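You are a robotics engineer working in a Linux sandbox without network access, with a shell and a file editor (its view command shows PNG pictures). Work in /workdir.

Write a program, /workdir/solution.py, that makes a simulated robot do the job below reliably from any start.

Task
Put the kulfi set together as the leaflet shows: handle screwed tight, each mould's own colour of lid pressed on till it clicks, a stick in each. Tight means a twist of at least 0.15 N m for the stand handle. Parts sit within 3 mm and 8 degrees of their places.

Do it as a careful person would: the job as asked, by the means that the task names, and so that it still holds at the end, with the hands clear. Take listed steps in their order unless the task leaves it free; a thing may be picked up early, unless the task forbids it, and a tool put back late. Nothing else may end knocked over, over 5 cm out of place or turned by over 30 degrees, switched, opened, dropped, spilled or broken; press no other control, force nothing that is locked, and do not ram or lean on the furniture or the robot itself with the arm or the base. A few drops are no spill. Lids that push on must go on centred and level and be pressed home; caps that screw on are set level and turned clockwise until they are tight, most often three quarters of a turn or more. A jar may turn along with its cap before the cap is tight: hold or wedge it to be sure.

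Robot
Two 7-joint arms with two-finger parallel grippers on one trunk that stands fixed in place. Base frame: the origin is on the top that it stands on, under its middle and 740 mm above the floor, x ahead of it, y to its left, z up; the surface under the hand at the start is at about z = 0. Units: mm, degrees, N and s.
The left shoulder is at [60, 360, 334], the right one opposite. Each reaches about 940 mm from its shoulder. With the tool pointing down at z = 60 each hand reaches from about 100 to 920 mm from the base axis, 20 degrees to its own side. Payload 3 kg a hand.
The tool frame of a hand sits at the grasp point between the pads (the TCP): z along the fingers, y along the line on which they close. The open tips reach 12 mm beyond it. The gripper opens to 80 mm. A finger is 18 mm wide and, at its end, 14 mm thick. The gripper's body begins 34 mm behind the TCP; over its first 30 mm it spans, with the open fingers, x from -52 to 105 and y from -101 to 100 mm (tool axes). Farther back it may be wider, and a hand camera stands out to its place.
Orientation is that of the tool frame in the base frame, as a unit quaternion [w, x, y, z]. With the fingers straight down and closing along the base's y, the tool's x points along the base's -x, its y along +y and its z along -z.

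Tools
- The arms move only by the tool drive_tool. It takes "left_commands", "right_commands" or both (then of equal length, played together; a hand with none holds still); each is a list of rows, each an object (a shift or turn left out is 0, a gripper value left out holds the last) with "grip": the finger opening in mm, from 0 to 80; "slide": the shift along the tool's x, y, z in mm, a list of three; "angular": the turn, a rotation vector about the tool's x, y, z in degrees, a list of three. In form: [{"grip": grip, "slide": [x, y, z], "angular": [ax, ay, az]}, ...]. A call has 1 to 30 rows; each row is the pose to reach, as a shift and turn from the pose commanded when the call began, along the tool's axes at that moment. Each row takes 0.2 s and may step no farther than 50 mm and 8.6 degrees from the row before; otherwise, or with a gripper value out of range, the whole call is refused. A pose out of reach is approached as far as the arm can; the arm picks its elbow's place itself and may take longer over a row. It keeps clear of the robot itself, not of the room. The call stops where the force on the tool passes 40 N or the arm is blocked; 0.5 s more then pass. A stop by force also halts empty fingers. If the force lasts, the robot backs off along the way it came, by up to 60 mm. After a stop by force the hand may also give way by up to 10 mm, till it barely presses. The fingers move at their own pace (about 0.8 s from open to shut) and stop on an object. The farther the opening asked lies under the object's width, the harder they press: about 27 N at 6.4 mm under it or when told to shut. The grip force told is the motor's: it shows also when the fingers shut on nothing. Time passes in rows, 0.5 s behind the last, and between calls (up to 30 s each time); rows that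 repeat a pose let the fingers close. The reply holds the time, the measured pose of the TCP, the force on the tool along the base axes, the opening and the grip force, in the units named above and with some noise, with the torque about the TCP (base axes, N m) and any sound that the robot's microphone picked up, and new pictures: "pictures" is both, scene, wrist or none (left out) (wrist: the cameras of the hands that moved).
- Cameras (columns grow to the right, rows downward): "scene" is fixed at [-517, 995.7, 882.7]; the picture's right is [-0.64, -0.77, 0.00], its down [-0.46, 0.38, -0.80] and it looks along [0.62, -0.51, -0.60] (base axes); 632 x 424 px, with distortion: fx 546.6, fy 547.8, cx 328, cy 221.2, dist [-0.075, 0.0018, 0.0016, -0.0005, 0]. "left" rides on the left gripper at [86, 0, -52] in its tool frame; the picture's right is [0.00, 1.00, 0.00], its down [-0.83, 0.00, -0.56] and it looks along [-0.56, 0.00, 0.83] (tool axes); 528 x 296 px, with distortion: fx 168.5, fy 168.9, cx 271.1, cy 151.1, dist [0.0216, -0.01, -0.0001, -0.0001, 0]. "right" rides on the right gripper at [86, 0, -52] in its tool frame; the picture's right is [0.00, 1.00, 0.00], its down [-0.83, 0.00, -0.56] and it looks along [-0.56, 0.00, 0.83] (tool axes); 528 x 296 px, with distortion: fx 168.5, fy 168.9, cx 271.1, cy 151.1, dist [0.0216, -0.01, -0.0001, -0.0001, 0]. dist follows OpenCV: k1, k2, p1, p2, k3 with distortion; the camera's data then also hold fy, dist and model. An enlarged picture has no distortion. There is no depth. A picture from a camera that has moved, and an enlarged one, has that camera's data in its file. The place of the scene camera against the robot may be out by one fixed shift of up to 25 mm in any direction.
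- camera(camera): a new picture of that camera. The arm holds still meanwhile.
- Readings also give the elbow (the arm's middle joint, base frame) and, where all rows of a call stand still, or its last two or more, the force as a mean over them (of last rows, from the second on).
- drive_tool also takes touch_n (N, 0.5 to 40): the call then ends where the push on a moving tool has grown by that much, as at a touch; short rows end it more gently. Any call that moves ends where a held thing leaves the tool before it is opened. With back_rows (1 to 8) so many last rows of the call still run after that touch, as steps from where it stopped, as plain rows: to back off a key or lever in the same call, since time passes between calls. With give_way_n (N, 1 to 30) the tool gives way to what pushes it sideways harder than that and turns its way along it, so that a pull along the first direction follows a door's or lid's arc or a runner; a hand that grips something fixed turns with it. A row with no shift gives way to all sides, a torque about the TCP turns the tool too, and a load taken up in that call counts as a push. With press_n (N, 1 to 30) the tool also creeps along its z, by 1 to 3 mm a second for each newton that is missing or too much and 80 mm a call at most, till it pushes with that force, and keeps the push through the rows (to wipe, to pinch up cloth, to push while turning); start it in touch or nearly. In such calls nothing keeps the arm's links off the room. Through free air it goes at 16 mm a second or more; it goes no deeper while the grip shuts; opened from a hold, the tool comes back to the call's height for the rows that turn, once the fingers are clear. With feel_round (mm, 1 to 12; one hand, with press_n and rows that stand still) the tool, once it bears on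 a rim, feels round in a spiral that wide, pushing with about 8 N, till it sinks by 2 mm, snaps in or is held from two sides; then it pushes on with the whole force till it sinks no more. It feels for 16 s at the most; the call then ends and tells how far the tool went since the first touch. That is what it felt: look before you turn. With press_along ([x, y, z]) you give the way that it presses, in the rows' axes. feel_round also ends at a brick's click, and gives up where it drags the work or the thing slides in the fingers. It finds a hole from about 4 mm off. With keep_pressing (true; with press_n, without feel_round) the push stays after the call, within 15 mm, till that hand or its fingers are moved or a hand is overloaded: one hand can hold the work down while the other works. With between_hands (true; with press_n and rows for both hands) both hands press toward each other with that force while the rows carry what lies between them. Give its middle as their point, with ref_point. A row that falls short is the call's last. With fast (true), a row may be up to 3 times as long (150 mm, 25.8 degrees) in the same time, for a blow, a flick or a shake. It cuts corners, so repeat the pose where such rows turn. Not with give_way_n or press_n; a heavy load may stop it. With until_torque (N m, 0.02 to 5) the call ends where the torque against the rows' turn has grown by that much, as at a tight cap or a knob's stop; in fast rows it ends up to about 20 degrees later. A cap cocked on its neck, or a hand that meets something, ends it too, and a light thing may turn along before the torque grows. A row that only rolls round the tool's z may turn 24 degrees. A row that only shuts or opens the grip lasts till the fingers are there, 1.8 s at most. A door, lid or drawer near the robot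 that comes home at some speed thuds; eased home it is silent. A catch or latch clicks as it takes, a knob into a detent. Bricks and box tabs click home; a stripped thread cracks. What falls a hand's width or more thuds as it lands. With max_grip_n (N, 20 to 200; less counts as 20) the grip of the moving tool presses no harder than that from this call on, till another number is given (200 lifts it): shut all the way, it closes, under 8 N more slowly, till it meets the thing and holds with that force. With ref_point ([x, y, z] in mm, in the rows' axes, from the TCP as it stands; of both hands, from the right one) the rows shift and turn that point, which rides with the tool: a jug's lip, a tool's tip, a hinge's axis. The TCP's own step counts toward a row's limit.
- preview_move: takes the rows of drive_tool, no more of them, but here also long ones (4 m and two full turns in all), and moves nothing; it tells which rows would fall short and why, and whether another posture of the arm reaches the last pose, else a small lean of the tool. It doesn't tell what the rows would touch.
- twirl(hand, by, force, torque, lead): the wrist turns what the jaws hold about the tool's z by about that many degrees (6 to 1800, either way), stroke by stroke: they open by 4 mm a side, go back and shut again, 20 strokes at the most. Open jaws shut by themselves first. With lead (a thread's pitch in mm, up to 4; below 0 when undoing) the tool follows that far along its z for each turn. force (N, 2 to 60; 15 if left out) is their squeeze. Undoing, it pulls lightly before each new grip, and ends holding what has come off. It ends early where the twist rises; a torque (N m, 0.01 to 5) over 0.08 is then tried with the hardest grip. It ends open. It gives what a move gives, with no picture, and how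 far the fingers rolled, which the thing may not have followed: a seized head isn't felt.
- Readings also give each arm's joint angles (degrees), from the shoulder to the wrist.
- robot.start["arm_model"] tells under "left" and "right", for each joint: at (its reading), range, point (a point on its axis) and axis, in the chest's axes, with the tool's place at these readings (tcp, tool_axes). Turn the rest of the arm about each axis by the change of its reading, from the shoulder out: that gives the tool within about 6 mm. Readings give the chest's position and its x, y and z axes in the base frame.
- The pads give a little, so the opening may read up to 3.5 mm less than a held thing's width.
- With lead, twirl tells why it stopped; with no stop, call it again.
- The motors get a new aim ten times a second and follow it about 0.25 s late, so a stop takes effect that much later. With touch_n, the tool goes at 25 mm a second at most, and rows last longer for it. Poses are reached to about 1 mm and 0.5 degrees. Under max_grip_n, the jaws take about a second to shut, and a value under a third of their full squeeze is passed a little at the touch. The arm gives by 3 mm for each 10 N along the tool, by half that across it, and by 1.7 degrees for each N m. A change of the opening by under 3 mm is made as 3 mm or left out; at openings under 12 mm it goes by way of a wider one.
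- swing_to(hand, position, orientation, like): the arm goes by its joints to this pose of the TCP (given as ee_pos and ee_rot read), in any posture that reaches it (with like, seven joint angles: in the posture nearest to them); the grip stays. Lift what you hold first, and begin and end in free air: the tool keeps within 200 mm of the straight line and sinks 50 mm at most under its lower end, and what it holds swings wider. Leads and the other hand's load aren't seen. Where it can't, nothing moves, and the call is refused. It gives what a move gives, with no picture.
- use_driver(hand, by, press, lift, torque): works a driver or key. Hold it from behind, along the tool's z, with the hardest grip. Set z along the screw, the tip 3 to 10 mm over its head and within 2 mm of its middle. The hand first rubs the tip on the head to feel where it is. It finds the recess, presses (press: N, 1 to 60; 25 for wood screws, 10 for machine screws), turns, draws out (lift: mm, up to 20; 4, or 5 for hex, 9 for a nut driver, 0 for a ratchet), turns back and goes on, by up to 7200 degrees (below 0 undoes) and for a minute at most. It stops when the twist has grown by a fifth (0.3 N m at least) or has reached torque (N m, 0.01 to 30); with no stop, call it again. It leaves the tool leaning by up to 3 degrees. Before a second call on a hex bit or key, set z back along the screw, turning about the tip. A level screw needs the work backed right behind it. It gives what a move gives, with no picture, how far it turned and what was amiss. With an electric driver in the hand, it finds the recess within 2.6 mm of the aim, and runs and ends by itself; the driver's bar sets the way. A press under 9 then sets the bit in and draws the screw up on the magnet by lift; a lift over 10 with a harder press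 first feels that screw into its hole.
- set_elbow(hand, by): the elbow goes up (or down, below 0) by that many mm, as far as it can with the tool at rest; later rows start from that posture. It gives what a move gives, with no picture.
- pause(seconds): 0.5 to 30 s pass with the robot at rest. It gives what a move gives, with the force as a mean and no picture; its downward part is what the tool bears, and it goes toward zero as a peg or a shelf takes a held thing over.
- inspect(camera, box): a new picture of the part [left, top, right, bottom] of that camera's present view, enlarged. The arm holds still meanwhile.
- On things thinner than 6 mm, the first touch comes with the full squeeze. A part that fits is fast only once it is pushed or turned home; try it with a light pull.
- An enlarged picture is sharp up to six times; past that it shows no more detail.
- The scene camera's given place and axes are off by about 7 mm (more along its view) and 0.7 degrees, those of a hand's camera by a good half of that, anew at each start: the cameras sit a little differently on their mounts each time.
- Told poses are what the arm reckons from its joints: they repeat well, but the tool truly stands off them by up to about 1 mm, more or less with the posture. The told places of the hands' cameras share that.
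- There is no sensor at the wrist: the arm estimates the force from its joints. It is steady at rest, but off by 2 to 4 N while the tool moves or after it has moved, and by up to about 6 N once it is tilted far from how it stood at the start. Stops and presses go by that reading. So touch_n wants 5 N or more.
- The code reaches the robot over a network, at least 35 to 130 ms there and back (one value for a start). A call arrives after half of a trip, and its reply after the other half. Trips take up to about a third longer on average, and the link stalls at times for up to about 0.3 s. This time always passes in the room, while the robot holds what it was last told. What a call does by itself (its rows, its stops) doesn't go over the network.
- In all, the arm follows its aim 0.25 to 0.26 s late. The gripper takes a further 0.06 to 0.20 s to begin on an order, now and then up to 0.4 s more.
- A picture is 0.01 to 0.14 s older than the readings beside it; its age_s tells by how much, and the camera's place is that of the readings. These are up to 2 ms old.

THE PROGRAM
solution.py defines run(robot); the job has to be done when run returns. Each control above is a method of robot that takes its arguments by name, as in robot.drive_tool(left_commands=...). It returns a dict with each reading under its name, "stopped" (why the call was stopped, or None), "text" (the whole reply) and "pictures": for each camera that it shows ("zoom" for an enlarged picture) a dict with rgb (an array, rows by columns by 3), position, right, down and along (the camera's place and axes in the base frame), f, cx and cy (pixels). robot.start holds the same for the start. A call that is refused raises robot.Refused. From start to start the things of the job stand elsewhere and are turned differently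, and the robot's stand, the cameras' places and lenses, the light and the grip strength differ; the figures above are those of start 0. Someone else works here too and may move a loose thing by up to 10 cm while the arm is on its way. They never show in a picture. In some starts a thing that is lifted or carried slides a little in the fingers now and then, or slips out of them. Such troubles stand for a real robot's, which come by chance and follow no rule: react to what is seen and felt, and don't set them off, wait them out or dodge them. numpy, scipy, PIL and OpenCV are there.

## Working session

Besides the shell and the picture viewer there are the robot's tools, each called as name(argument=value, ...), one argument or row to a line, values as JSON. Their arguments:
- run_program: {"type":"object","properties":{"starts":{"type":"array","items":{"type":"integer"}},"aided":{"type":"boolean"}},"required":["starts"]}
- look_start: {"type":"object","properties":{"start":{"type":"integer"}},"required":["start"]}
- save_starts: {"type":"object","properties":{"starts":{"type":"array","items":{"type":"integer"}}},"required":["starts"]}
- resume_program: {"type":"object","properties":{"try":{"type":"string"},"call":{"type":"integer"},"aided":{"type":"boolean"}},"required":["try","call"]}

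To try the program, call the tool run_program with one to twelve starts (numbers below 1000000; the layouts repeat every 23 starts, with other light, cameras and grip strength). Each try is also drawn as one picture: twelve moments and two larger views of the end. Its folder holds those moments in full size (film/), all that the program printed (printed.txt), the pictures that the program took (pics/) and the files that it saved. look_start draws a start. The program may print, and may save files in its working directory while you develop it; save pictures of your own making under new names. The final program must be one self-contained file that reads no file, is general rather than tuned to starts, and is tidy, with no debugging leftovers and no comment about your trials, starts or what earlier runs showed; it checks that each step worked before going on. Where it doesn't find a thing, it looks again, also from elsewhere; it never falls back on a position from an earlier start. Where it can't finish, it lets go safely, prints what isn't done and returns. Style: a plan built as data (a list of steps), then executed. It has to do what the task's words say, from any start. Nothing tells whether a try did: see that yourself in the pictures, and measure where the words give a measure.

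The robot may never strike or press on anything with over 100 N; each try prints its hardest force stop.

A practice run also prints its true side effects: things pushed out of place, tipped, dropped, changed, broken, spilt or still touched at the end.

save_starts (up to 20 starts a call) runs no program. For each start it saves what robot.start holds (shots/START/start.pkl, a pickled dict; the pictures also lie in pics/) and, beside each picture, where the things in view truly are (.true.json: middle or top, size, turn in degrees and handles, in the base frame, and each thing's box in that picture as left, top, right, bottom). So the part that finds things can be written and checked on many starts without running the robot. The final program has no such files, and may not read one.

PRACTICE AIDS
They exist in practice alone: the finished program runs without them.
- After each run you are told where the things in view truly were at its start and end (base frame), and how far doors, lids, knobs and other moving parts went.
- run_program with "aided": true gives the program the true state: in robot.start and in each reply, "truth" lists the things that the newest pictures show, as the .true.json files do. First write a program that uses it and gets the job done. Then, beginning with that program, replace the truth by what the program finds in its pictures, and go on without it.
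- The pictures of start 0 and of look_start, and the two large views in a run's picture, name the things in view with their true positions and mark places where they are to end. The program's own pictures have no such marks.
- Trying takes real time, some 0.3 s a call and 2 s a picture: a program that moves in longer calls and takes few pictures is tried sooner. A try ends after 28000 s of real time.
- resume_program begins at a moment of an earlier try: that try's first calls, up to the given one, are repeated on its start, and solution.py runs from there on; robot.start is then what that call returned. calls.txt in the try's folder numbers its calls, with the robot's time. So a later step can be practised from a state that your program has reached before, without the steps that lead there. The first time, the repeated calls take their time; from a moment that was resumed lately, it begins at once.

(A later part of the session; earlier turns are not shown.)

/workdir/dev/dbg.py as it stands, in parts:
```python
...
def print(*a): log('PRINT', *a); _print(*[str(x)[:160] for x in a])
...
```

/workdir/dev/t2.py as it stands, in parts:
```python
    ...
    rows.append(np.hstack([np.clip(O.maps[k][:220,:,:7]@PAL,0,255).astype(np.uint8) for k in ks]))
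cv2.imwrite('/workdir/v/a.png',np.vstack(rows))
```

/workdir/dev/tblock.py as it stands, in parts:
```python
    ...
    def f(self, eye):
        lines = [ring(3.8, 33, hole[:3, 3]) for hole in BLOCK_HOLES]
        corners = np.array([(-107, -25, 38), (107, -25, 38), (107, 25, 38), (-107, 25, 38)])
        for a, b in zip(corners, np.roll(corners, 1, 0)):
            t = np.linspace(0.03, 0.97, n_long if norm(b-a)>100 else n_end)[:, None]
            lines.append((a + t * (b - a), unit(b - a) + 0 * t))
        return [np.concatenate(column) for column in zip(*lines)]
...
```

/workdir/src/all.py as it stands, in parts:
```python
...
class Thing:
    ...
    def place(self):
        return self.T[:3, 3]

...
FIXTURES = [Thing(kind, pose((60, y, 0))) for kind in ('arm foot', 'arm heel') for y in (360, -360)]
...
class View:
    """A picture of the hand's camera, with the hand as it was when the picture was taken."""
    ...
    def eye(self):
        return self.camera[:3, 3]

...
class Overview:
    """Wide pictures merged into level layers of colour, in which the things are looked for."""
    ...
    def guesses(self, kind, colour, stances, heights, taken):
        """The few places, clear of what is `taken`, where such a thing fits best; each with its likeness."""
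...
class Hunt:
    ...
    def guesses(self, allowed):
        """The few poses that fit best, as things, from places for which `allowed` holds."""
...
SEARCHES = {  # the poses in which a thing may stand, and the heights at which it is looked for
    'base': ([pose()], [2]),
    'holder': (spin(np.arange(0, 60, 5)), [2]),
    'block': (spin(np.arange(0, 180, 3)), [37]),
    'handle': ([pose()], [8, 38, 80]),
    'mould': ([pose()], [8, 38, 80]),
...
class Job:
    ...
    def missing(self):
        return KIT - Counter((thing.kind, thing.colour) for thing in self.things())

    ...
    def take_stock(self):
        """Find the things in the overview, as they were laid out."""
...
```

View /workdir/runs/045_start102/film.png

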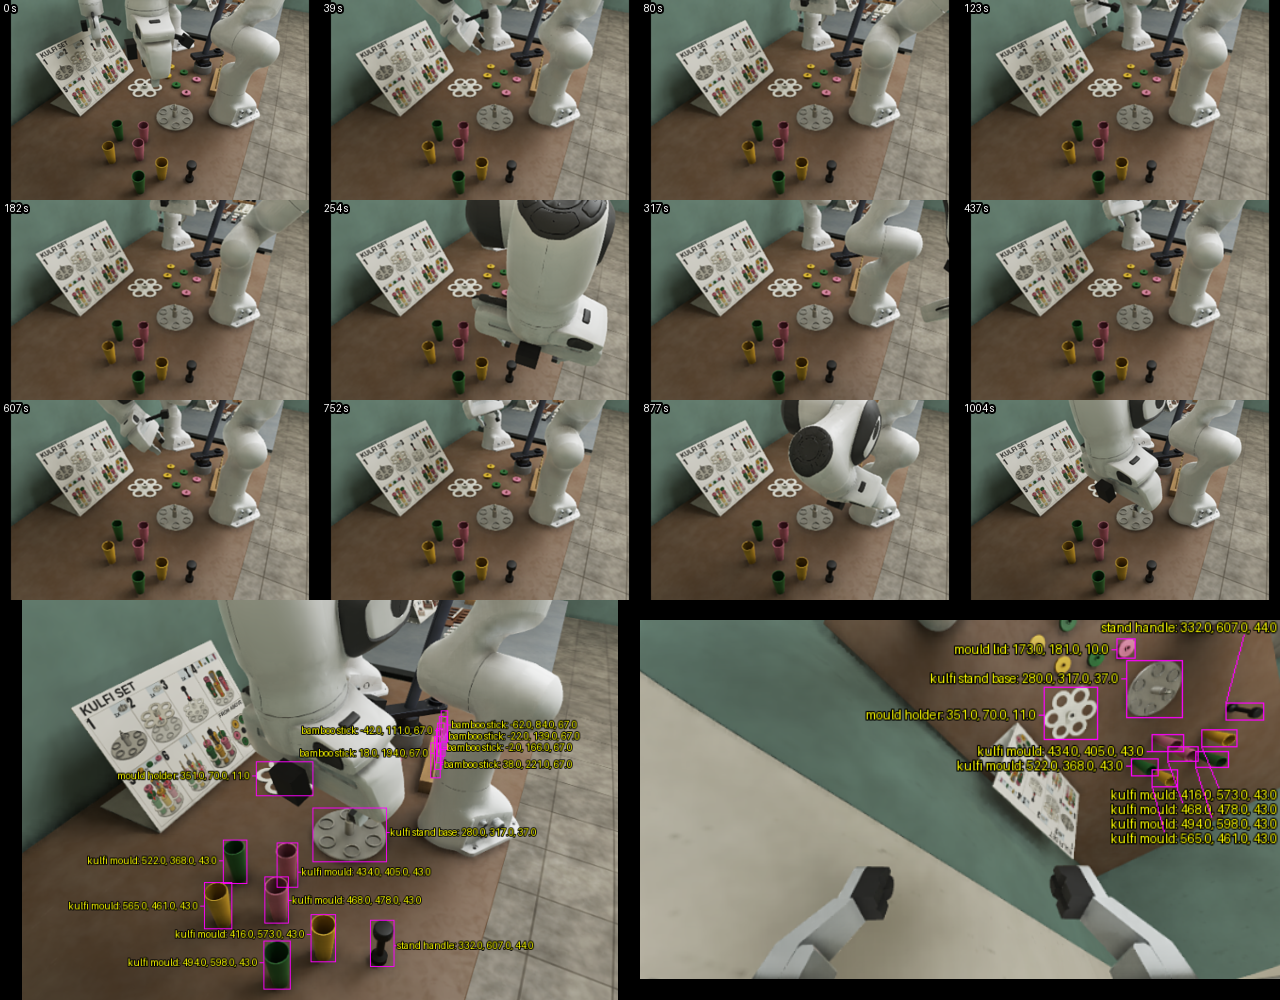

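View /workdir/runs/045_start99/film.png

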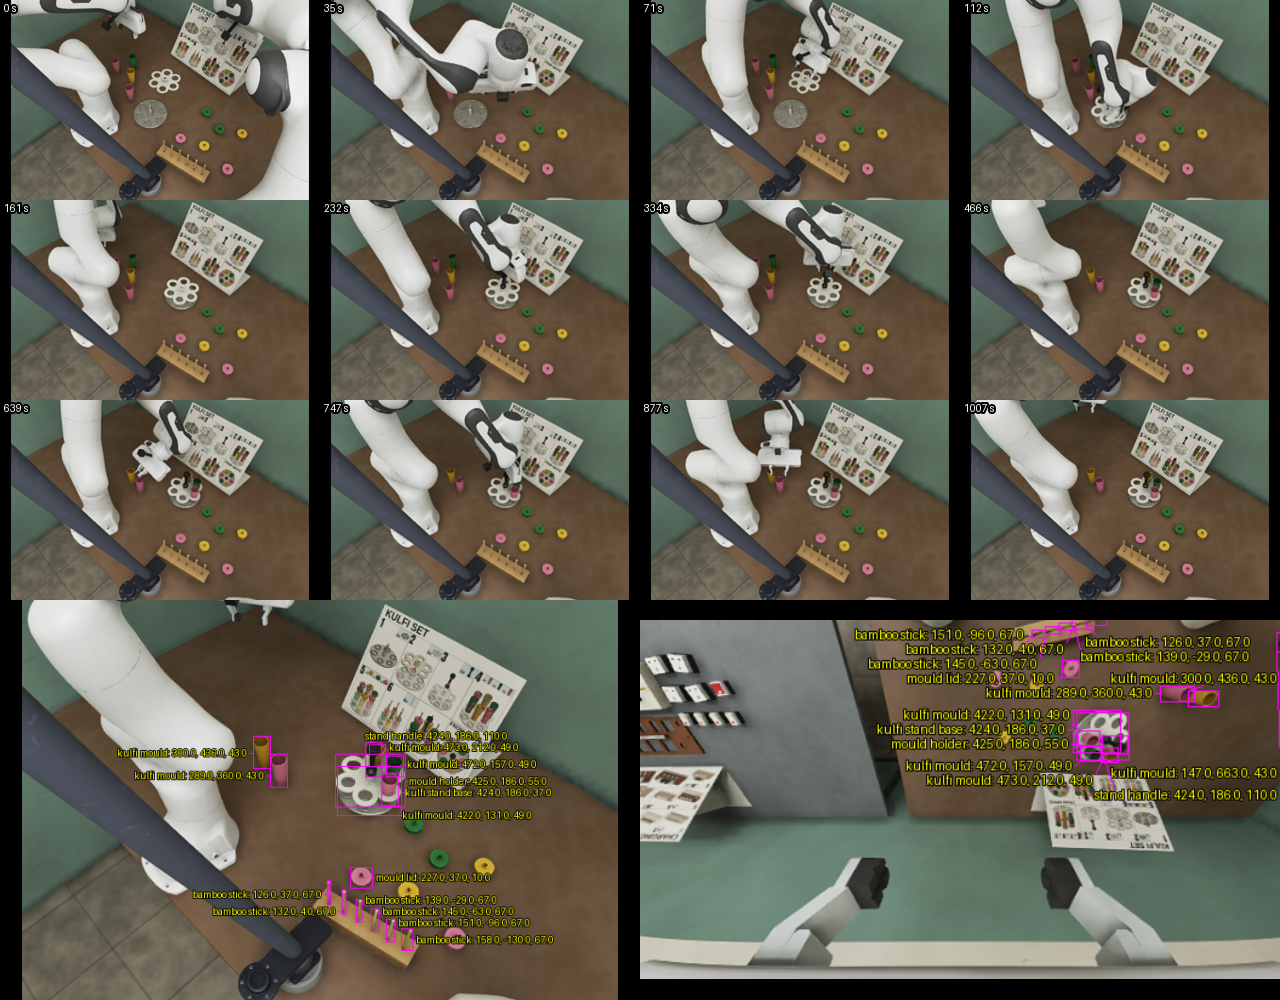

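```bash
cd /workdir; cat src/d_job.py | sed -n 420,831p
```

```text
        cost[(radius < 325) | (radius > 600) | (room < 8) | (points[..., 0] < 100)] = np.inf
        for _ in range(5):
            spot = points.reshape(-1, 3)[cost.argmin()] * (1, 1, 0)
            if cost.min() < np.inf:
                yield pose(spot, (0, 0, bearing(spot - SHOULDER)))
            cost[norm(points - spot, axis=-1) < 60] = np.inf

    def set_down(self, avoid=()):
        """Put the load on a free spot of the table, so that the next grasp gets it nearer to being fitted."""
        arm, thing, room = self.arm, self.arm.load, Room(self.things())
        kind, shape = thing.kind, thing.shape

        def ways(choosy):
            for rank, stance in enumerate(resting_poses(kind)):
                lying = 45 < lean(stance) < 135
                for spot in self.free_spots(thing.middle, max(shape.radius, lying * shape.height / 2), avoid):
                    options = [self.placings(room, kind, arm.hold, arm.width, T, PARTS[kind].drop)
                               for T in spot @ spin(np.arange(0, 360 if lying else 1, 30)) @ stance]
                    for way in ranked(way for option in options for way in option[:1 if lying else 20])[:20:2]:
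                        then = self.grasps(Thing(kind, way.T @ arm.hold)) if choosy else []
                        if not choosy or any(detours(kind, w.grip) <= rank and w.cost < DETOUR for w in then):
                            yield way

        self.measure_load()
        way = self.go(itertools.chain(ways(True), ways(False)), 30)
        arm.descend(way.T, 18, way.rise - 3 if way.rise else -10)
        self.check_load()
        thing.T, thing.stray = way.T @ arm.hold, True
        self.loose.append(thing)
        self.let_go(arm.width + 12)
        self.failed_ways = [way for way in self.failed_ways if not way.grip]  # the part now lies otherwise

    def put_aside(self, ways, avoid=()):
        self.pick(ranked(way._replace(cost=way.cost + 9 * max(1, detours(way.thing.kind, way.grip))) for way in ways))
        self.set_down(avoid)

    def make_room(self, thing):
        """Move away a loose part that keeps the hand from a thing, or the stand; failing that, take it askew."""
        groups = [[other] for other in self.movables(but=thing)]
        if thing.skin[:, 2].min() < 3:
            groups.append(list(self.stand.values()))
        groups = sorted(groups, key=lambda group: distance_to(group, thing.middle))[:5]
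        for skews, enough in (((0,), len(self.grasps(thing)) + 4), (SKEWS, 1)):
            for count in range(len(groups) + 1):
                ways = self.grasps(thing, sum(groups[:count], []), skews)
                if len(ways) < enough:
                    continue
                if not count:
                    return self.put_aside(ways)
                if groups[count - 1][0] in self.loose:
                    return self.put_aside(self.grasps(groups[count - 1][0]), [thing.middle])
                return self.slide_stand(*self.work_spot(*EASY_REACH, shun=thing))
        raise Trouble(f'the {thing} cannot be taken')

    def fetch(self, kind, colour, target, supports=()):
        """Take up a part so that it can be fitted at the target, by way of free spots if need be. Strays come first."""
        arm = self.arm
        for _ in range(12):
            room, self.leads = Room(self.things(but=supports)), [Thing(kind, target(), colour)]
            parts = [thing for thing in self.loose if (thing.kind, thing.colour) == (kind, colour)]
            if not parts:
                raise Trouble(f'no {self.leads[0]} is to be seen')

            @functools.lru_cache(None)
            def cost_of_fitting(grip):
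                placings = self.placings(room, kind, inv(grip.T), grip.width, target()) if grip.fits else []
                return placings[0].cost if placings else DETOUR * (1 + max(1, detours(kind, grip)))

            ways = [way._replace(cost=way.cost + cost_of_fitting(way.grip) + 9 * DETOUR * (not thing.stray))
                    for thing in parts for way in self.grasps(thing)]
            try:
                way = self.pick(ranked(ways))
            except NoWay:
                self.make_room(parts[-1])
                continue
            room = Room(self.things(but=supports))
            if way.grip.fits and self.placings(room, kind, arm.hold, arm.width, target()):
                return
            self.set_down()
        raise Trouble(f'the {self.leads[0]} cannot be brought to its place')

    def line_up(self, target, supports, measure):
        """Hold the load over its place and measure both. Returns the hand's pose that puts it there, and its rise."""
        arm, kind = self.arm, self.arm.load.kind
        part = PARTS[kind]
        for _ in range(3):
            ways = self.placings(Room(self.things(but=supports)), kind, arm.hold, arm.width, target())
            if kind == 'handle':
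                ways.sort(key=lambda way: abs(polar(way.T)[3] - 50))
            way = self.go(ways, part.hover)
            self.measure_load()
            measure()
            goal = target() @ way.turn @ inv(arm.hold)
            if lean(inv(way.T) @ goal) < 3 and norm((goal - way.T)[:3, 3]) < 8:
                return goal, way.rise
        raise Trouble(f'the {arm.load} does not stay put in the fingers')

    def bring(self, kind, colour, target, supports, measure):
        """Carry a part over its place and lower it till it rests there. Returns the hand's pose for that place."""
        arm, part = self.arm, PARTS[kind]
        self.fetch(kind, colour, target, supports)
        for nudge in 3 * np.array(NUDGES[:3]) if kind == 'stick' else 1.2 * np.array(NUDGES):
            goal, rise = self.line_up(target, supports, measure)
            goal = pose(moved(spin(bearing(goal[:3, 1]) - 90), nudge)) @ goal
            arm.move(raised(goal, part.hover))
            height = arm.descend(goal, part.entry, rise or -7)
            self.check_load()
            if part.rests[0] < height < max(part.rests[1], rise + 2):
                return goal
            arm.move(raised(goal, max(part.hover, height + 15)), 20)
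        raise Trouble(f'the {arm.load} does not go into its place')

    def leave(self, key, target):
        """Let go of the load in its place on the stand, and rise."""
        self.stand[key], self.arm.load.T = self.arm.load, target
        self.let_go(self.arm.width + 7)

    def confirm(self, key, sway=0.0):
        """See that a part stands where it was left."""
        thing = self.stand[key]
        frame, before = pose((*thing.place[:2], 92)), thing.T
        seen = self.measure(self.arm.look_at([thing]), thing, (3, 3, 0, sway, sway, 0),
                            (1.5, 1.5, 0.7, sway + 0.4, sway + 0.4, 0.01), frame)
        if not seen or norm((inv(frame) @ thing.T @ inv(before) @ frame)[:3, 3]) > 3.5:
            del self.stand[key]
            raise Trouble(f'the {thing} is not in its place')

    # ---- the steps

    def park_right_arm(self):
        arm = Arm(self.robot, 'right')
        for goal in (np.r_[arm.aim[:2, 3], 430], np.array([295, -275, 700])):
            way = goal - arm.aim[:3, 3]
            arm.follow(pose(np.outer(eased(norm(way) / 45), way)) @ arm.aim)

    def find_parts(self):
        self.survey()
        if not (self.leaflet and self.block and self.stand):
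            raise Trouble('the leaflet, the sticks or the base is not to be seen')

    def calibrate(self):
        """Learn how the camera sits on the hand, from the holder seen from several sides."""
        arm, sightings = self.arm, []
        holder = next((thing for thing in self.loose if thing.kind == 'holder'), None)
        if not holder:
            raise Trouble('the holder is not to be seen')
        for standpoint in ((320, (0, -25, 25)), (220, (60, 40)), (220, (0, -20, 20), (25, 15)),
                           (220, (-75, -55, -95)), (220, (-140, -120))):
            self.look_over(holder.place, *standpoint)
            view = arm.look_at([holder], 16)
            if not self.measure(view, holder, (13, 13, 3, 0, 0, 4), (9, 9, 5, 1, 1, 4)):
                raise Trouble('the holder is not where it was')
            sightings.append((view, holder.T))
            holder.T = upright(holder.T)
        mount, misfit = solve_mount(sightings)
        if misfit > 0.8:
            raise Trouble('the holder was moved')
        arm.mount = mount
        self.overview = Overview([View(old.picture, arm.mount, arm.in_hand, old.gap) for old in self.overview.views])
        self.take_stock()
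        if not (self.leaflet and self.block and self.stand):
            raise Trouble('the leaflet, the sticks or the base is not to be seen')
        self.calibrated = True

    def work_spot(self, least, wanted, shun=None):
        """The best place for the stand at `least` so far from the arm, and the loose things in the way there."""
        start, movable = self.stand['base'].place, self.movables(but=shun)
        points = self.overview.points(2)[::2, ::2].reshape(-1, 3)
        radius = norm((points - SHOULDER)[:, :2], axis=1)
        keep = roomy(points, least) & (radius < 515) & (self.overview.inset[::2, ::2].ravel() > 60)
        keep &= norm(points - start, axis=1) < 400
        points, radius = points[keep], radius[keep]
        ways = start + (0, 0, 2) + np.linspace(0.2, 1, 17)[:, None, None] * (points - start) * (1, 1, 0)
        blocked = [thing.distance(ways).min(0) < (83 if thing.kind == 'holder' else 93) for thing in movable]
        cost = 60 * sum(blocked) + 0.03 * norm(points - start, axis=1) + 0.2 * np.maximum(0, wanted - radius)
        cost += 0.6 * np.maximum(0, 150 - self.leaflet.distance(points))
        cost += sum(0.4 * np.maximum(0, (125 if thing.kind == 'lid' else 105) - thing.distance(points))
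                    for thing in self.loose if thing.kind != 'holder')
        if shun:
            cost += 2 * np.maximum(0, 190 - shun.distance(points))
        for thing in self.things(but=[*self.stand.values(), *movable]):
            cost += 1000 * (thing.distance(ways).min(0) < min(88, thing.distance(start + (0, 0, 2)) - 1))
        best = cost.argmin()
        return points[best] * (1, 1, 0), [thing for thing, hit in zip(movable, blocked) if hit[best]]

    def slide_stand(self, spot, in_the_way):
        """Clear the way, then slide the stand to the spot by its topmost part."""
        arm, base, parts = self.arm, self.stand['base'], list(self.stand.values())
        top = self.stand.get('handle') or self.stand.get('holder') or base
        for thing in in_the_way:
            self.put_aside(self.grasps(thing), np.linspace(base.place, spot, 9))
        room = Room(self.things(but=parts))

        def share_of_way(T):
            steps = pose(np.outer(np.linspace(0.1, 1, 10), (spot - base.place) * (1, 1, 0))) @ T
            reach = np.minimum(leeway(steps), leeway(raised(steps, HOVER)))
            return np.cumprod((room.floor(steps, hand_skin(44))[1] < 0) & (reach > 0)).mean()

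        for _ in range(4):
            if norm((spot - base.place)[:2]) < 8:
                return
            ways = [way._replace(cost=way.cost - 10 * share_of_way(way.T)) for way in self.grasps(top, [base])[:30]]
            way = self.take_hold(ranked(ways), lambda thing: self.glance_at_stand())
            shift, before = (spot - base.place) * (1, 1, 0) * share_of_way(arm.aim), arm.pose
            stopped = arm.drive(pose(np.outer(eased(norm(shift) / 14), shift)) @ raised(arm.aim, 1))
            for thing in parts:
                thing.T = pose((arm.pose - before)[:3, 3] * (1, 1, 0)) @ thing.T
            self.let_go(way.grip.width + 12)
            if stopped:
                raise Trouble(f'the stand does not slide: {stopped}')
            self.look_over_stand()
        raise Trouble('the stand does not get to the work spot')

    def bring_stand_out(self, least, wanted):
        self.look_over_stand()
        if not roomy(self.stand['base'].place, wanted):
            self.slide_stand(*self.work_spot(least, wanted))

    def seat_holder(self):
        base = self.stand['base']

        def target():
            return raised(base.T, HOLDER_ON_BASE)

        if 'holder' not in self.stand:
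            self.look_over_stand()
            self.bring('holder', 'white', target, [base], lambda: None)
            self.leave('holder', target())
        self.look_over_stand()

    def turn_handle(self, most=360):
        """One clockwise stroke, pressing so that the stand holds still. Returns whether it took a firm twist."""
        arm, handle = self.arm, self.stand['handle']
        start, axis = arm.aim, pose(handle.place)
        arm.follow(raised(start, -np.array([2, 4.5, PRESS])))
        rest, stroke = arm.twist, min(most, polar(start)[3] + 160)
        angles = stroke * eased(stroke / (8.3 if stroke > 60 else 3))
        stopped = arm.drive(raised(axis @ spin(-angles) @ inv(axis) @ start, -PRESS - angles / 360), until_torque=0.33)
        firm = 'torque' in stopped if stopped else arm.twist - rest > 0.22
        self.turned += polar(start)[3] - polar(arm.pose)[3]
        if not stopped:
            arm.follow([raised(arm.aim, PRESS)])
        height = max(HANDLE_HOME, HANDLE_ON_STUD - self.turned / 360)
        handle.T = raised(self.stand['holder'].T, height - HOLDER_ON_BASE)
        self.let_go(42, 35)
        return firm

    def start_handle(self):
        arm, holder = self.arm, self.stand['holder']

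        def target():
            return raised(holder.T, HANDLE_ON_STUD - HOLDER_ON_BASE)

        if 'handle' not in self.stand:
            self.bring('handle', 'black', target, [holder], self.glance_at_stand)
            self.stand['handle'], arm.load = arm.load, None
            self.turn_handle()

    def tighten_handle(self):
        """Turn till a stroke takes a firm twist, and a short one after it does so again."""
        arm, holder, handle = self.arm, self.stand['holder'], self.stand['handle']
        yaw, firm = bearing(handle.place - SHOULDER) + 68, 0
        for _ in range(16):
            self.go([Way(0, hand_pose(handle.place + 82 * UP, yaw))], 35)
            self.open_to(42)
            self.measure_stand(arm.look_at([holder, handle]), 6, 30)
            if firm == 2:
                break
            goal = hand_pose(handle.place + 82 * UP, yaw)
            arm.follow(sweep(arm.aim, raised(goal, 20)) + [raised(goal, height) for height in (12, 5, 0)])
            if arm.grip(0, max_grip_n=PARTS['handle'].force) or not arm.holds(30):
                raise Trouble('the fingers missed the handle')
            firm = firm + 1 if self.turn_handle(20 if firm else 360) else 0
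        else:
            raise Trouble('the handle does not get tight')
        holder.T = holder.T @ spin(60 * round((self.leaflet.heading - 90 - holder.heading) / 60))

    def put_mould(self, seat):
        holder = self.stand['holder']

        def target():
            return holder.T @ pose(SEATS[seat] + (MOULD_ON_BASE - HOLDER_ON_BASE) * UP)

        if ('mould', seat) not in self.stand:
            self.bring('mould', PATTERN[seat], target, (), self.glance_at_stand)
            self.leave(('mould', seat), target())
        self.confirm(('mould', seat))

    def put_on(self, kind, colour, support, height, supports):
        """Bring a lid or a stick to its place on the part that takes it. Returns the hand's pose and the part's."""
        def target():
            return pose(support.top + (height - support.shape.height) * UP)

        def measure():
            if not self.measure(self.arm.look_at([support]), support, (4, 4, 0, 0, 0, 0),
                                (2, 2, 0.4, 0.2, 0.2, 0.01), pose(support.top)):
                self.glance_at_stand()

        return self.bring(kind, colour, target, supports, measure), target()

    def put_lid(self, seat):
        arm, mould, clicks = self.arm, self.stand['mould', seat], self.arm.clicks
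        if ('lid', seat) in self.stand:
            return
        goal, target = self.put_on('lid', PATTERN[seat], mould, LID_ON_MOULD, [mould])
        for force in (20, 28):
            if arm.clicks == clicks:
                arm.push_down(goal, arm.aim[2, 3] - goal[2, 3] - np.arange(1, 17), force)
        if arm.clicks == clicks:
            arm.move(raised(goal, HOVER), 20)
            raise Trouble('the lid does not click')
        self.leave(('lid', seat), target)

    def put_stick(self, seat):
        if ('stick', seat) not in self.stand:
            _, target = self.put_on('stick', 'wood', self.stand['lid', seat], STICK_IN_LID, ())
            self.leave(('stick', seat), target)
        self.confirm(('stick', seat), sway=4)

    def stand_back(self):
        self.go(Way(0, from_polar(station)) for station in STATIONS[1:])

    # ---- when things go wrong

    def edge_out(self):
        """Move a little way on the level, out of a corner from which no route leads."""
        arm, room = self.arm, Room(self.things())
        skin = np.r_[hand_skin(round(arm.gap)), moved(arm.hold, arm.load.shape.skin)]
        homeward = bearing((from_polar(STATIONS[2]) - arm.aim)[:3, 3])
        for turn in (0, 45, -45, 90, -90):
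            path = pose(np.outer(eased(5), 80 * direction(homeward + turn))) @ arm.aim
            if room.floor(path, skin)[1].max() < 0 and arm.can_follow(path):
                return arm.follow(path)

    def free_the_hand(self):
        """Put down what is in the fingers, or open them if they carry nothing, and rise."""
        arm = self.arm
        if arm.load:
            arm.grip(0)
        if arm.load and arm.holds(arm.width):
            arm.drive(sweep(arm.aim, raised(arm.aim, 15), 12))
            try:
                self.set_down()
            except NoWay:
                self.edge_out()
                self.set_down()
        else:
            arm.load = None
            arm.grip(min(80, arm.gap + 10))
        arm.drive(sweep(arm.aim, raised(arm.aim, np.clip(230 - arm.aim[2, 3], 0, 90))))

    def recover(self):
        self.failed_ways += [self.last_way] if self.last_way else []
        self.free_the_hand()
        self.survey()
        if self.calibrated:
            self.look_over_stand()
        if 'handle' in self.stand and not roomy(self.stand['base'].place, EASY_REACH[0] - 25):
            self.slide_stand(*self.work_spot(*EASY_REACH))

    def lower_load(self):
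        """The last resort with something in the fingers: straight down till it touches, and let go."""
        arm = self.arm
        if arm.load:
            arm.push_down(arm.aim, -np.arange(4, arm.aim[2, 3], 4), 7)
            self.let_go(arm.width + 12)

    def give_up(self):
        for action in (self.free_the_hand, self.lower_load, self.stand_back):
            try:
                action()
            except (Trouble, self.robot.Refused, ValueError) as trouble:
                print(trouble)


# ------------------------------------------------------------------------------------- the plan

Step = namedtuple('Step', 'name action arguments', defaults=[()])
PLAN = [
    Step('lift the right arm out of the way', Job.park_right_arm),
    Step('find the parts', Job.find_parts),
    Step('calibrate the camera', Job.calibrate),
    Step('slide the base clear of the arm', Job.bring_stand_out, CLEAR_OF_ARM),
    Step('seat the holder on the base', Job.seat_holder),
    Step('slide the stand into easy reach', Job.bring_stand_out, EASY_REACH),
    Step('start the handle on its stud', Job.start_handle),
    Step('screw the handle tight', Job.tighten_handle),
    *[Step(f'stand a {colour} mould in seat {k + 1}', Job.put_mould, (k,)) for k, colour in enumerate(PATTERN)],
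    *[Step(f'press a {colour} lid on mould {k + 1}', Job.put_lid, (k,)) for k, colour in enumerate(PATTERN)],
    *[Step(f'put a stick in lid {k + 1}', Job.put_stick, (k,)) for k in range(6)],
    Step('take the hand clear', Job.stand_back),
]
TRIES = 10


def run(robot):
    job, to_do, failures = Job(robot), list(PLAN), 0
    while to_do and failures < TRIES:
        step = to_do[0]
        try:
            if failures:
                job.recover()
            step.action(job, *step.arguments)
            to_do, failures, job.failed_ways = to_do[1:], 0, []
        except (Trouble, robot.Refused, ValueError) as trouble:  # the last: nothing to measure or to choose from
            print(f'{step.name}: {trouble}')
            failures += 1
    if to_do:
        job.give_up()
        print('Not done: ' + '; '.join(step.name for step in to_do))
    else:
        print('The kulfi set is put together.')
```

```bash
cd /workdir; cat dev/r473.py; cat dev/picmont.py; ls runs/045_start99/pics | grep png | tr '\n' ' '; grep -n "left the tool" runs/045_start99/calls.txt | head; sed -n 1,3p runs/045_start99/calls.txt | cut -c1-400
```

```text
import sys,json,pickle,glob; sys.path.insert(0,'/workdir/src'); sys.path.insert(0,'/workdir/dev')
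from all import *; import all as M; from sf import overlay,montage
np.set_printoptions(precision=1,suppress=True,linewidth=200)
D=pickle.load(open('/workdir/runs/041_start31337/debug.pkl','rb')); St=D['stocks'][1]; table=D['fits'][-1]['views'][0]['table']
def view(k,gap=80):
    j=json.load(open(f'/workdir/runs/040_start31337/pics/{k:03d}_zoom.json')); j['rgb']=cv2.imread(f'/workdir/runs/040_start31337/pics/{k:03d}_zoom.png')[...,::-1]
    return View(j,St['mount'],St['in_hand'],gap,table)
CASES=[((446,449,452,455),0),((511,514,517,520),90),((576,579,582,585),180),((624,627,630,634),180),((734,738,741,744),90),((797,800,803,806),90)]
def aim(views):
    A=np.zeros((3,3));b=np.zeros(3)
    for v in views:
        d=v.rays(*(v.size/2)[:,None])[0]; P=np.eye(3)-np.outer(d,d); A+=P; b+=P@v.eye
    return np.linalg.solve(A,b)
if __name__=='__main__':
  f0=M.fit
  def f(views,t,*a):
    q,T=f0(views,t,*a); print(f'     trial lean {lean(t.T):.0f} head {t.heading:.0f} -> q {q:.2f} lean {lean(T):.0f} head {Thing("lid",T).heading:.0f} mid',Thing('lid',T).middle); return q,T
  M.fit=f; ims=[]
  for ks,truth in CASES:
    views=[view(k) for k in ks]; c=aim(views); print(ks,truth,c)
    r=identify(Thing('lid',pose(c-(0,0,9.6)),'yellow'),views,FIXTURES); print('  ->',r.middle,round(lean(r.T)),round(r.heading))
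    ims+=[overlay(v,[r,r]) for v in views]
  cv2.imwrite('/workdir/v/b.png',cv2.resize(montage(ims,4),None,fx=.8,fy=.8))
import sys,glob,cv2,numpy as np,os
run,a,b=sys.argv[1],int(sys.argv[2]),int(sys.argv[3]); cols=int(sys.argv[4]) if len(sys.argv)>4 else 6
tiles=[]
for f in sorted(glob.glob(f'/workdir/runs/{run}/pics/*_zoom.png')):
    k=int(os.path.basename(f).split('_')[0])
    if a<=k<=b:
        im=cv2.imread(f); s=min(320/im.shape[1],240/im.shape[0]); im=cv2.resize(im,None,fx=s,fy=s,interpolation=cv2.INTER_AREA)
        t=np.zeros((240,320,3),np.uint8); t[:im.shape[0],:im.shape[1]]=im; cv2.putText(t,str(k),(4,20),0,.6,(255,255,255),2); tiles.append(t)
tiles+=[tiles[0]*0]*(-len(tiles)%cols)
cv2.imwrite('/workdir/v/b.png',np.vstack([np.hstack(tiles[k:k+cols]) for k in range(0,len(tiles),cols)]))
print(len(tiles))
000_left.png 000_right.png 000_scene.png 009_left.png 012_left.png 016_left.png 021_left.png 024_left.png 028_left.png 032_zoom.png 036_zoom.png 040_zoom.png 043_zoom.png 047_zoom.png 051_zoom.png 055_zoom.png 060_zoom.png 070_zoom.png 082_zoom.png 085_zoom.png 090_zoom.png 103_zoom.png 108_zoom.png 116_zoom.png 127_zoom.png 137_zoom.png 138_zoom.png 153_zoom.png 166_zoom.png 178_zoom.png 191_zoom.png 205_zoom.png 217_zoom.png 228_zoom.png 238_zoom.png 243_zoom.png 253_zoom.png 254_zoom.png 260_zoom.png 265_zoom.png 274_zoom.png 275_zoom.png 281_zoom.png 287_zoom.png 295_zoom.png 296_zoom.png 303_zoom.png 308_zoom.png 314_zoom.png 325_left.png 328_left.png 331_left.png 334_left.png 337_left.png 340_left.png 344_zoom.png 347_zoom.png 350_zoom.png 353_zoom.png 357_zoom.png 368_left.png 372_left.png 375_left.png 378_left.png 381_left.png 386_left.png 389_zoom.png 392_zoom.png 395_zoom.png 398_zoom.png 402_zoom.png 410_left.png 413_left.png 416_left.png 420_left.png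 423_left.png 426_left.png 430_zoom.png 433_zoom.png 436_zoom.png 439_zoom.png 443_zoom.png 454_left.png 457_left.png 460_left.png 463_left.png 466_left.png 470_left.png 474_zoom.png 477_zoom.png 480_zoom.png 483_zoom.png 487_zoom.png 498_left.png 502_left.png 505_left.png 508_left.png 511_left.png 515_left.png 518_zoom.png 521_zoom.png 524_zoom.png 528_zoom.png 532_zoom.png 538_left.png 542_left.png 545_left.png 548_left.png 551_left.png 555_left.png 559_zoom.png 562_zoom.png 565_zoom.png 568_zoom.png 572_zoom.png 582_left.png 587_left.png 590_left.png 593_left.png 596_left.png 600_left.png 603_zoom.png 606_zoom.png 609_zoom.png 612_zoom.png 616_zoom.png 627_left.png 630_left.png 633_left.png 637_left.png 640_left.png 643_left.png 646_zoom.png 649_zoom.png 652_zoom.png 656_zoom.png 660_zoom.png 671_left.png 674_left.png 677_left.png 681_left.png 684_left.png 687_left.png 691_zoom.png 694_zoom.png 697_zoom.png 700_zoom.png 704_zoom.png 1 1.6 s drive_tool
2 5.1 s drive_tool
3 5.7 s preview_move
```

```bash
cd /workdir; python3 dev/picmont.py 045_start99 300 535 6
```

```text
30
```

View /workdir/v/b.png

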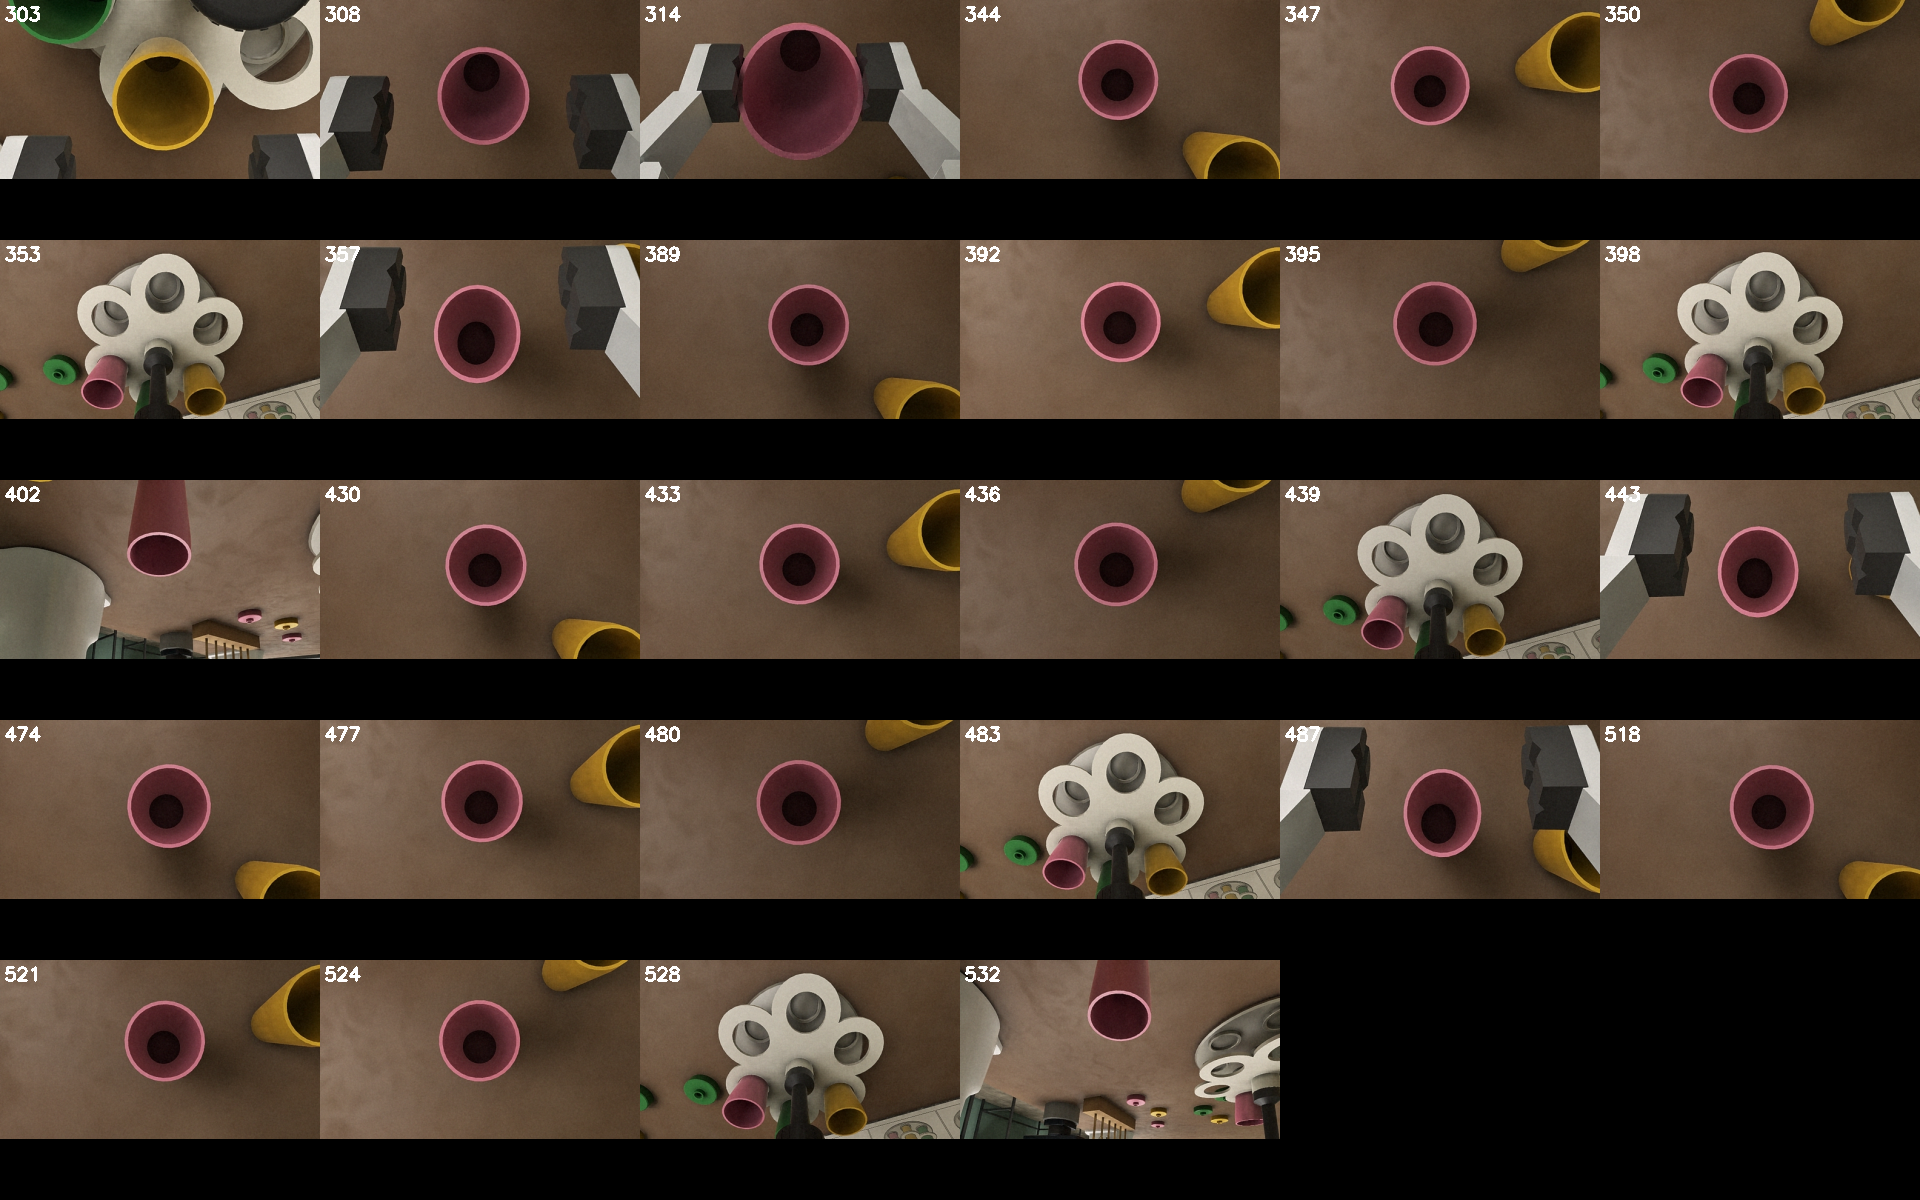

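```bash
cd /workdir; cat > dev/replay_stock.py <<'EOF'
import sys,json,pickle,glob,os; sys.path.insert(0,'/workdir/src'); sys.path.insert(0,'/workdir/dev')
from all import *; import all as M
np.set_printoptions(precision=1,suppress=True,linewidth=200)
def load(f):
    j=json.load(open(f.replace('.png','.json'))); j['rgb']=cv2.imread(f)[...,::-1].copy(); return j
def in_hand_of():
    return pickle.load(open('/workdir/runs/041_start31337/debug.pkl','rb'))['stocks'][1]['in_hand']
def views_of(run,n=6,first=0):
    fs=sorted(glob.glob(f'/workdir/runs/{run}/pics/*_left.png'),key=lambda f:int(os.path.basename(f).split('_')[0]))[1:][first:first+n]
    return [View(load(f),np.eye(4),IH,80) for f in fs]
IH=in_hand_of()
if __name__=='__main__':
    run=sys.argv[1]
    for n in (6,12):
        ov=Overview(views_of(run,n)); print('table',ov.table)
        job=Job.__new__(Job); job.overview=ov; job.leaflet=job.block=None; job.stand={}; job.loose=[]
        job.take_stock(); print(n,'missing',job.missing(),'leaflet',job.leaflet and job.leaflet.place)
        for kind,colour in (('base','white'),('block','wood'),('holder','white')):
            print(kind,[(round(l,2),t.place[:2]) for l,t in ov.guesses(kind,colour,*SEARCHES[kind],FIXTURES)])
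    ims=[v.picture['rgb'][...,::-1] for v in ov.views]
    cv2.imwrite('/workdir/v/a.png',np.vstack([np.hstack(ims[k:k+3]) for k in range(0,len(ims)-2,3)]))
EOF
python3 dev/replay_stock.py 045_start102
```

```text
table [177.4 140.7 108.4]
6 missing Counter({('stick', 'wood'): 6, ('block', 'wood'): 1}) leaflet [519.  48.   0.]
base [(np.float32(0.79), array([279., 318.])), (np.float32(0.38), array([330.,  51.])), (np.float32(0.32), array([297., 336.])), (np.float32(0.35), array([360.,  42.])), (np.float32(0.36), array([345., 105.])), (np.float32(0.39), array([321.,  81.])), (np.float32(0.31), array([297., 300.])), (np.float32(0.36), array([378.,  96.]))]
block []
holder [(np.float32(0.8), array([354.,  72.])), (np.float32(0.28), array([279., 318.])), (np.float32(0.36), array([318.,  39.])), (np.float32(0.35), array([342., 120.])), (np.float32(0.36), array([306.,  87.])), (np.float32(0.33), array([363.,  24.])), (np.float32(0.33), array([387., 105.])), (np.float32(0.33), array([399.,  60.]))]
table [178.4 141.8 109.3]
12 missing Counter({('stick', 'wood'): 6, ('block', 'wood'): 1}) leaflet [522.  51.   0.]
base [(np.float32(0.82), array([279., 318.])), (np.float32(0.38), array([330.,  51.])), (np.float32(0.36), array([360.,  42.])), (np.float32(0.38), array([321.,  81.])), (np.float32(0.34), array([297., 336.])), (np.float32(0.35), array([345., 105.])), (np.float32(0.38), array([384.,  63.])), (np.float32(0.32), array([303., 309.]))]
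block []
holder [(np.float32(0.83), array([354.,  72.])), (np.float32(0.28), array([279., 318.])), (np.float32(0.36), array([318.,  39.])), (np.float32(0.35), array([342., 120.])), (np.float32(0.36), array([306.,  87.])), (np.float32(0.34), array([363.,  24.])), (np.float32(0.35), array([387., 105.])), (np.float32(0.35), array([399.,  60.]))]
```

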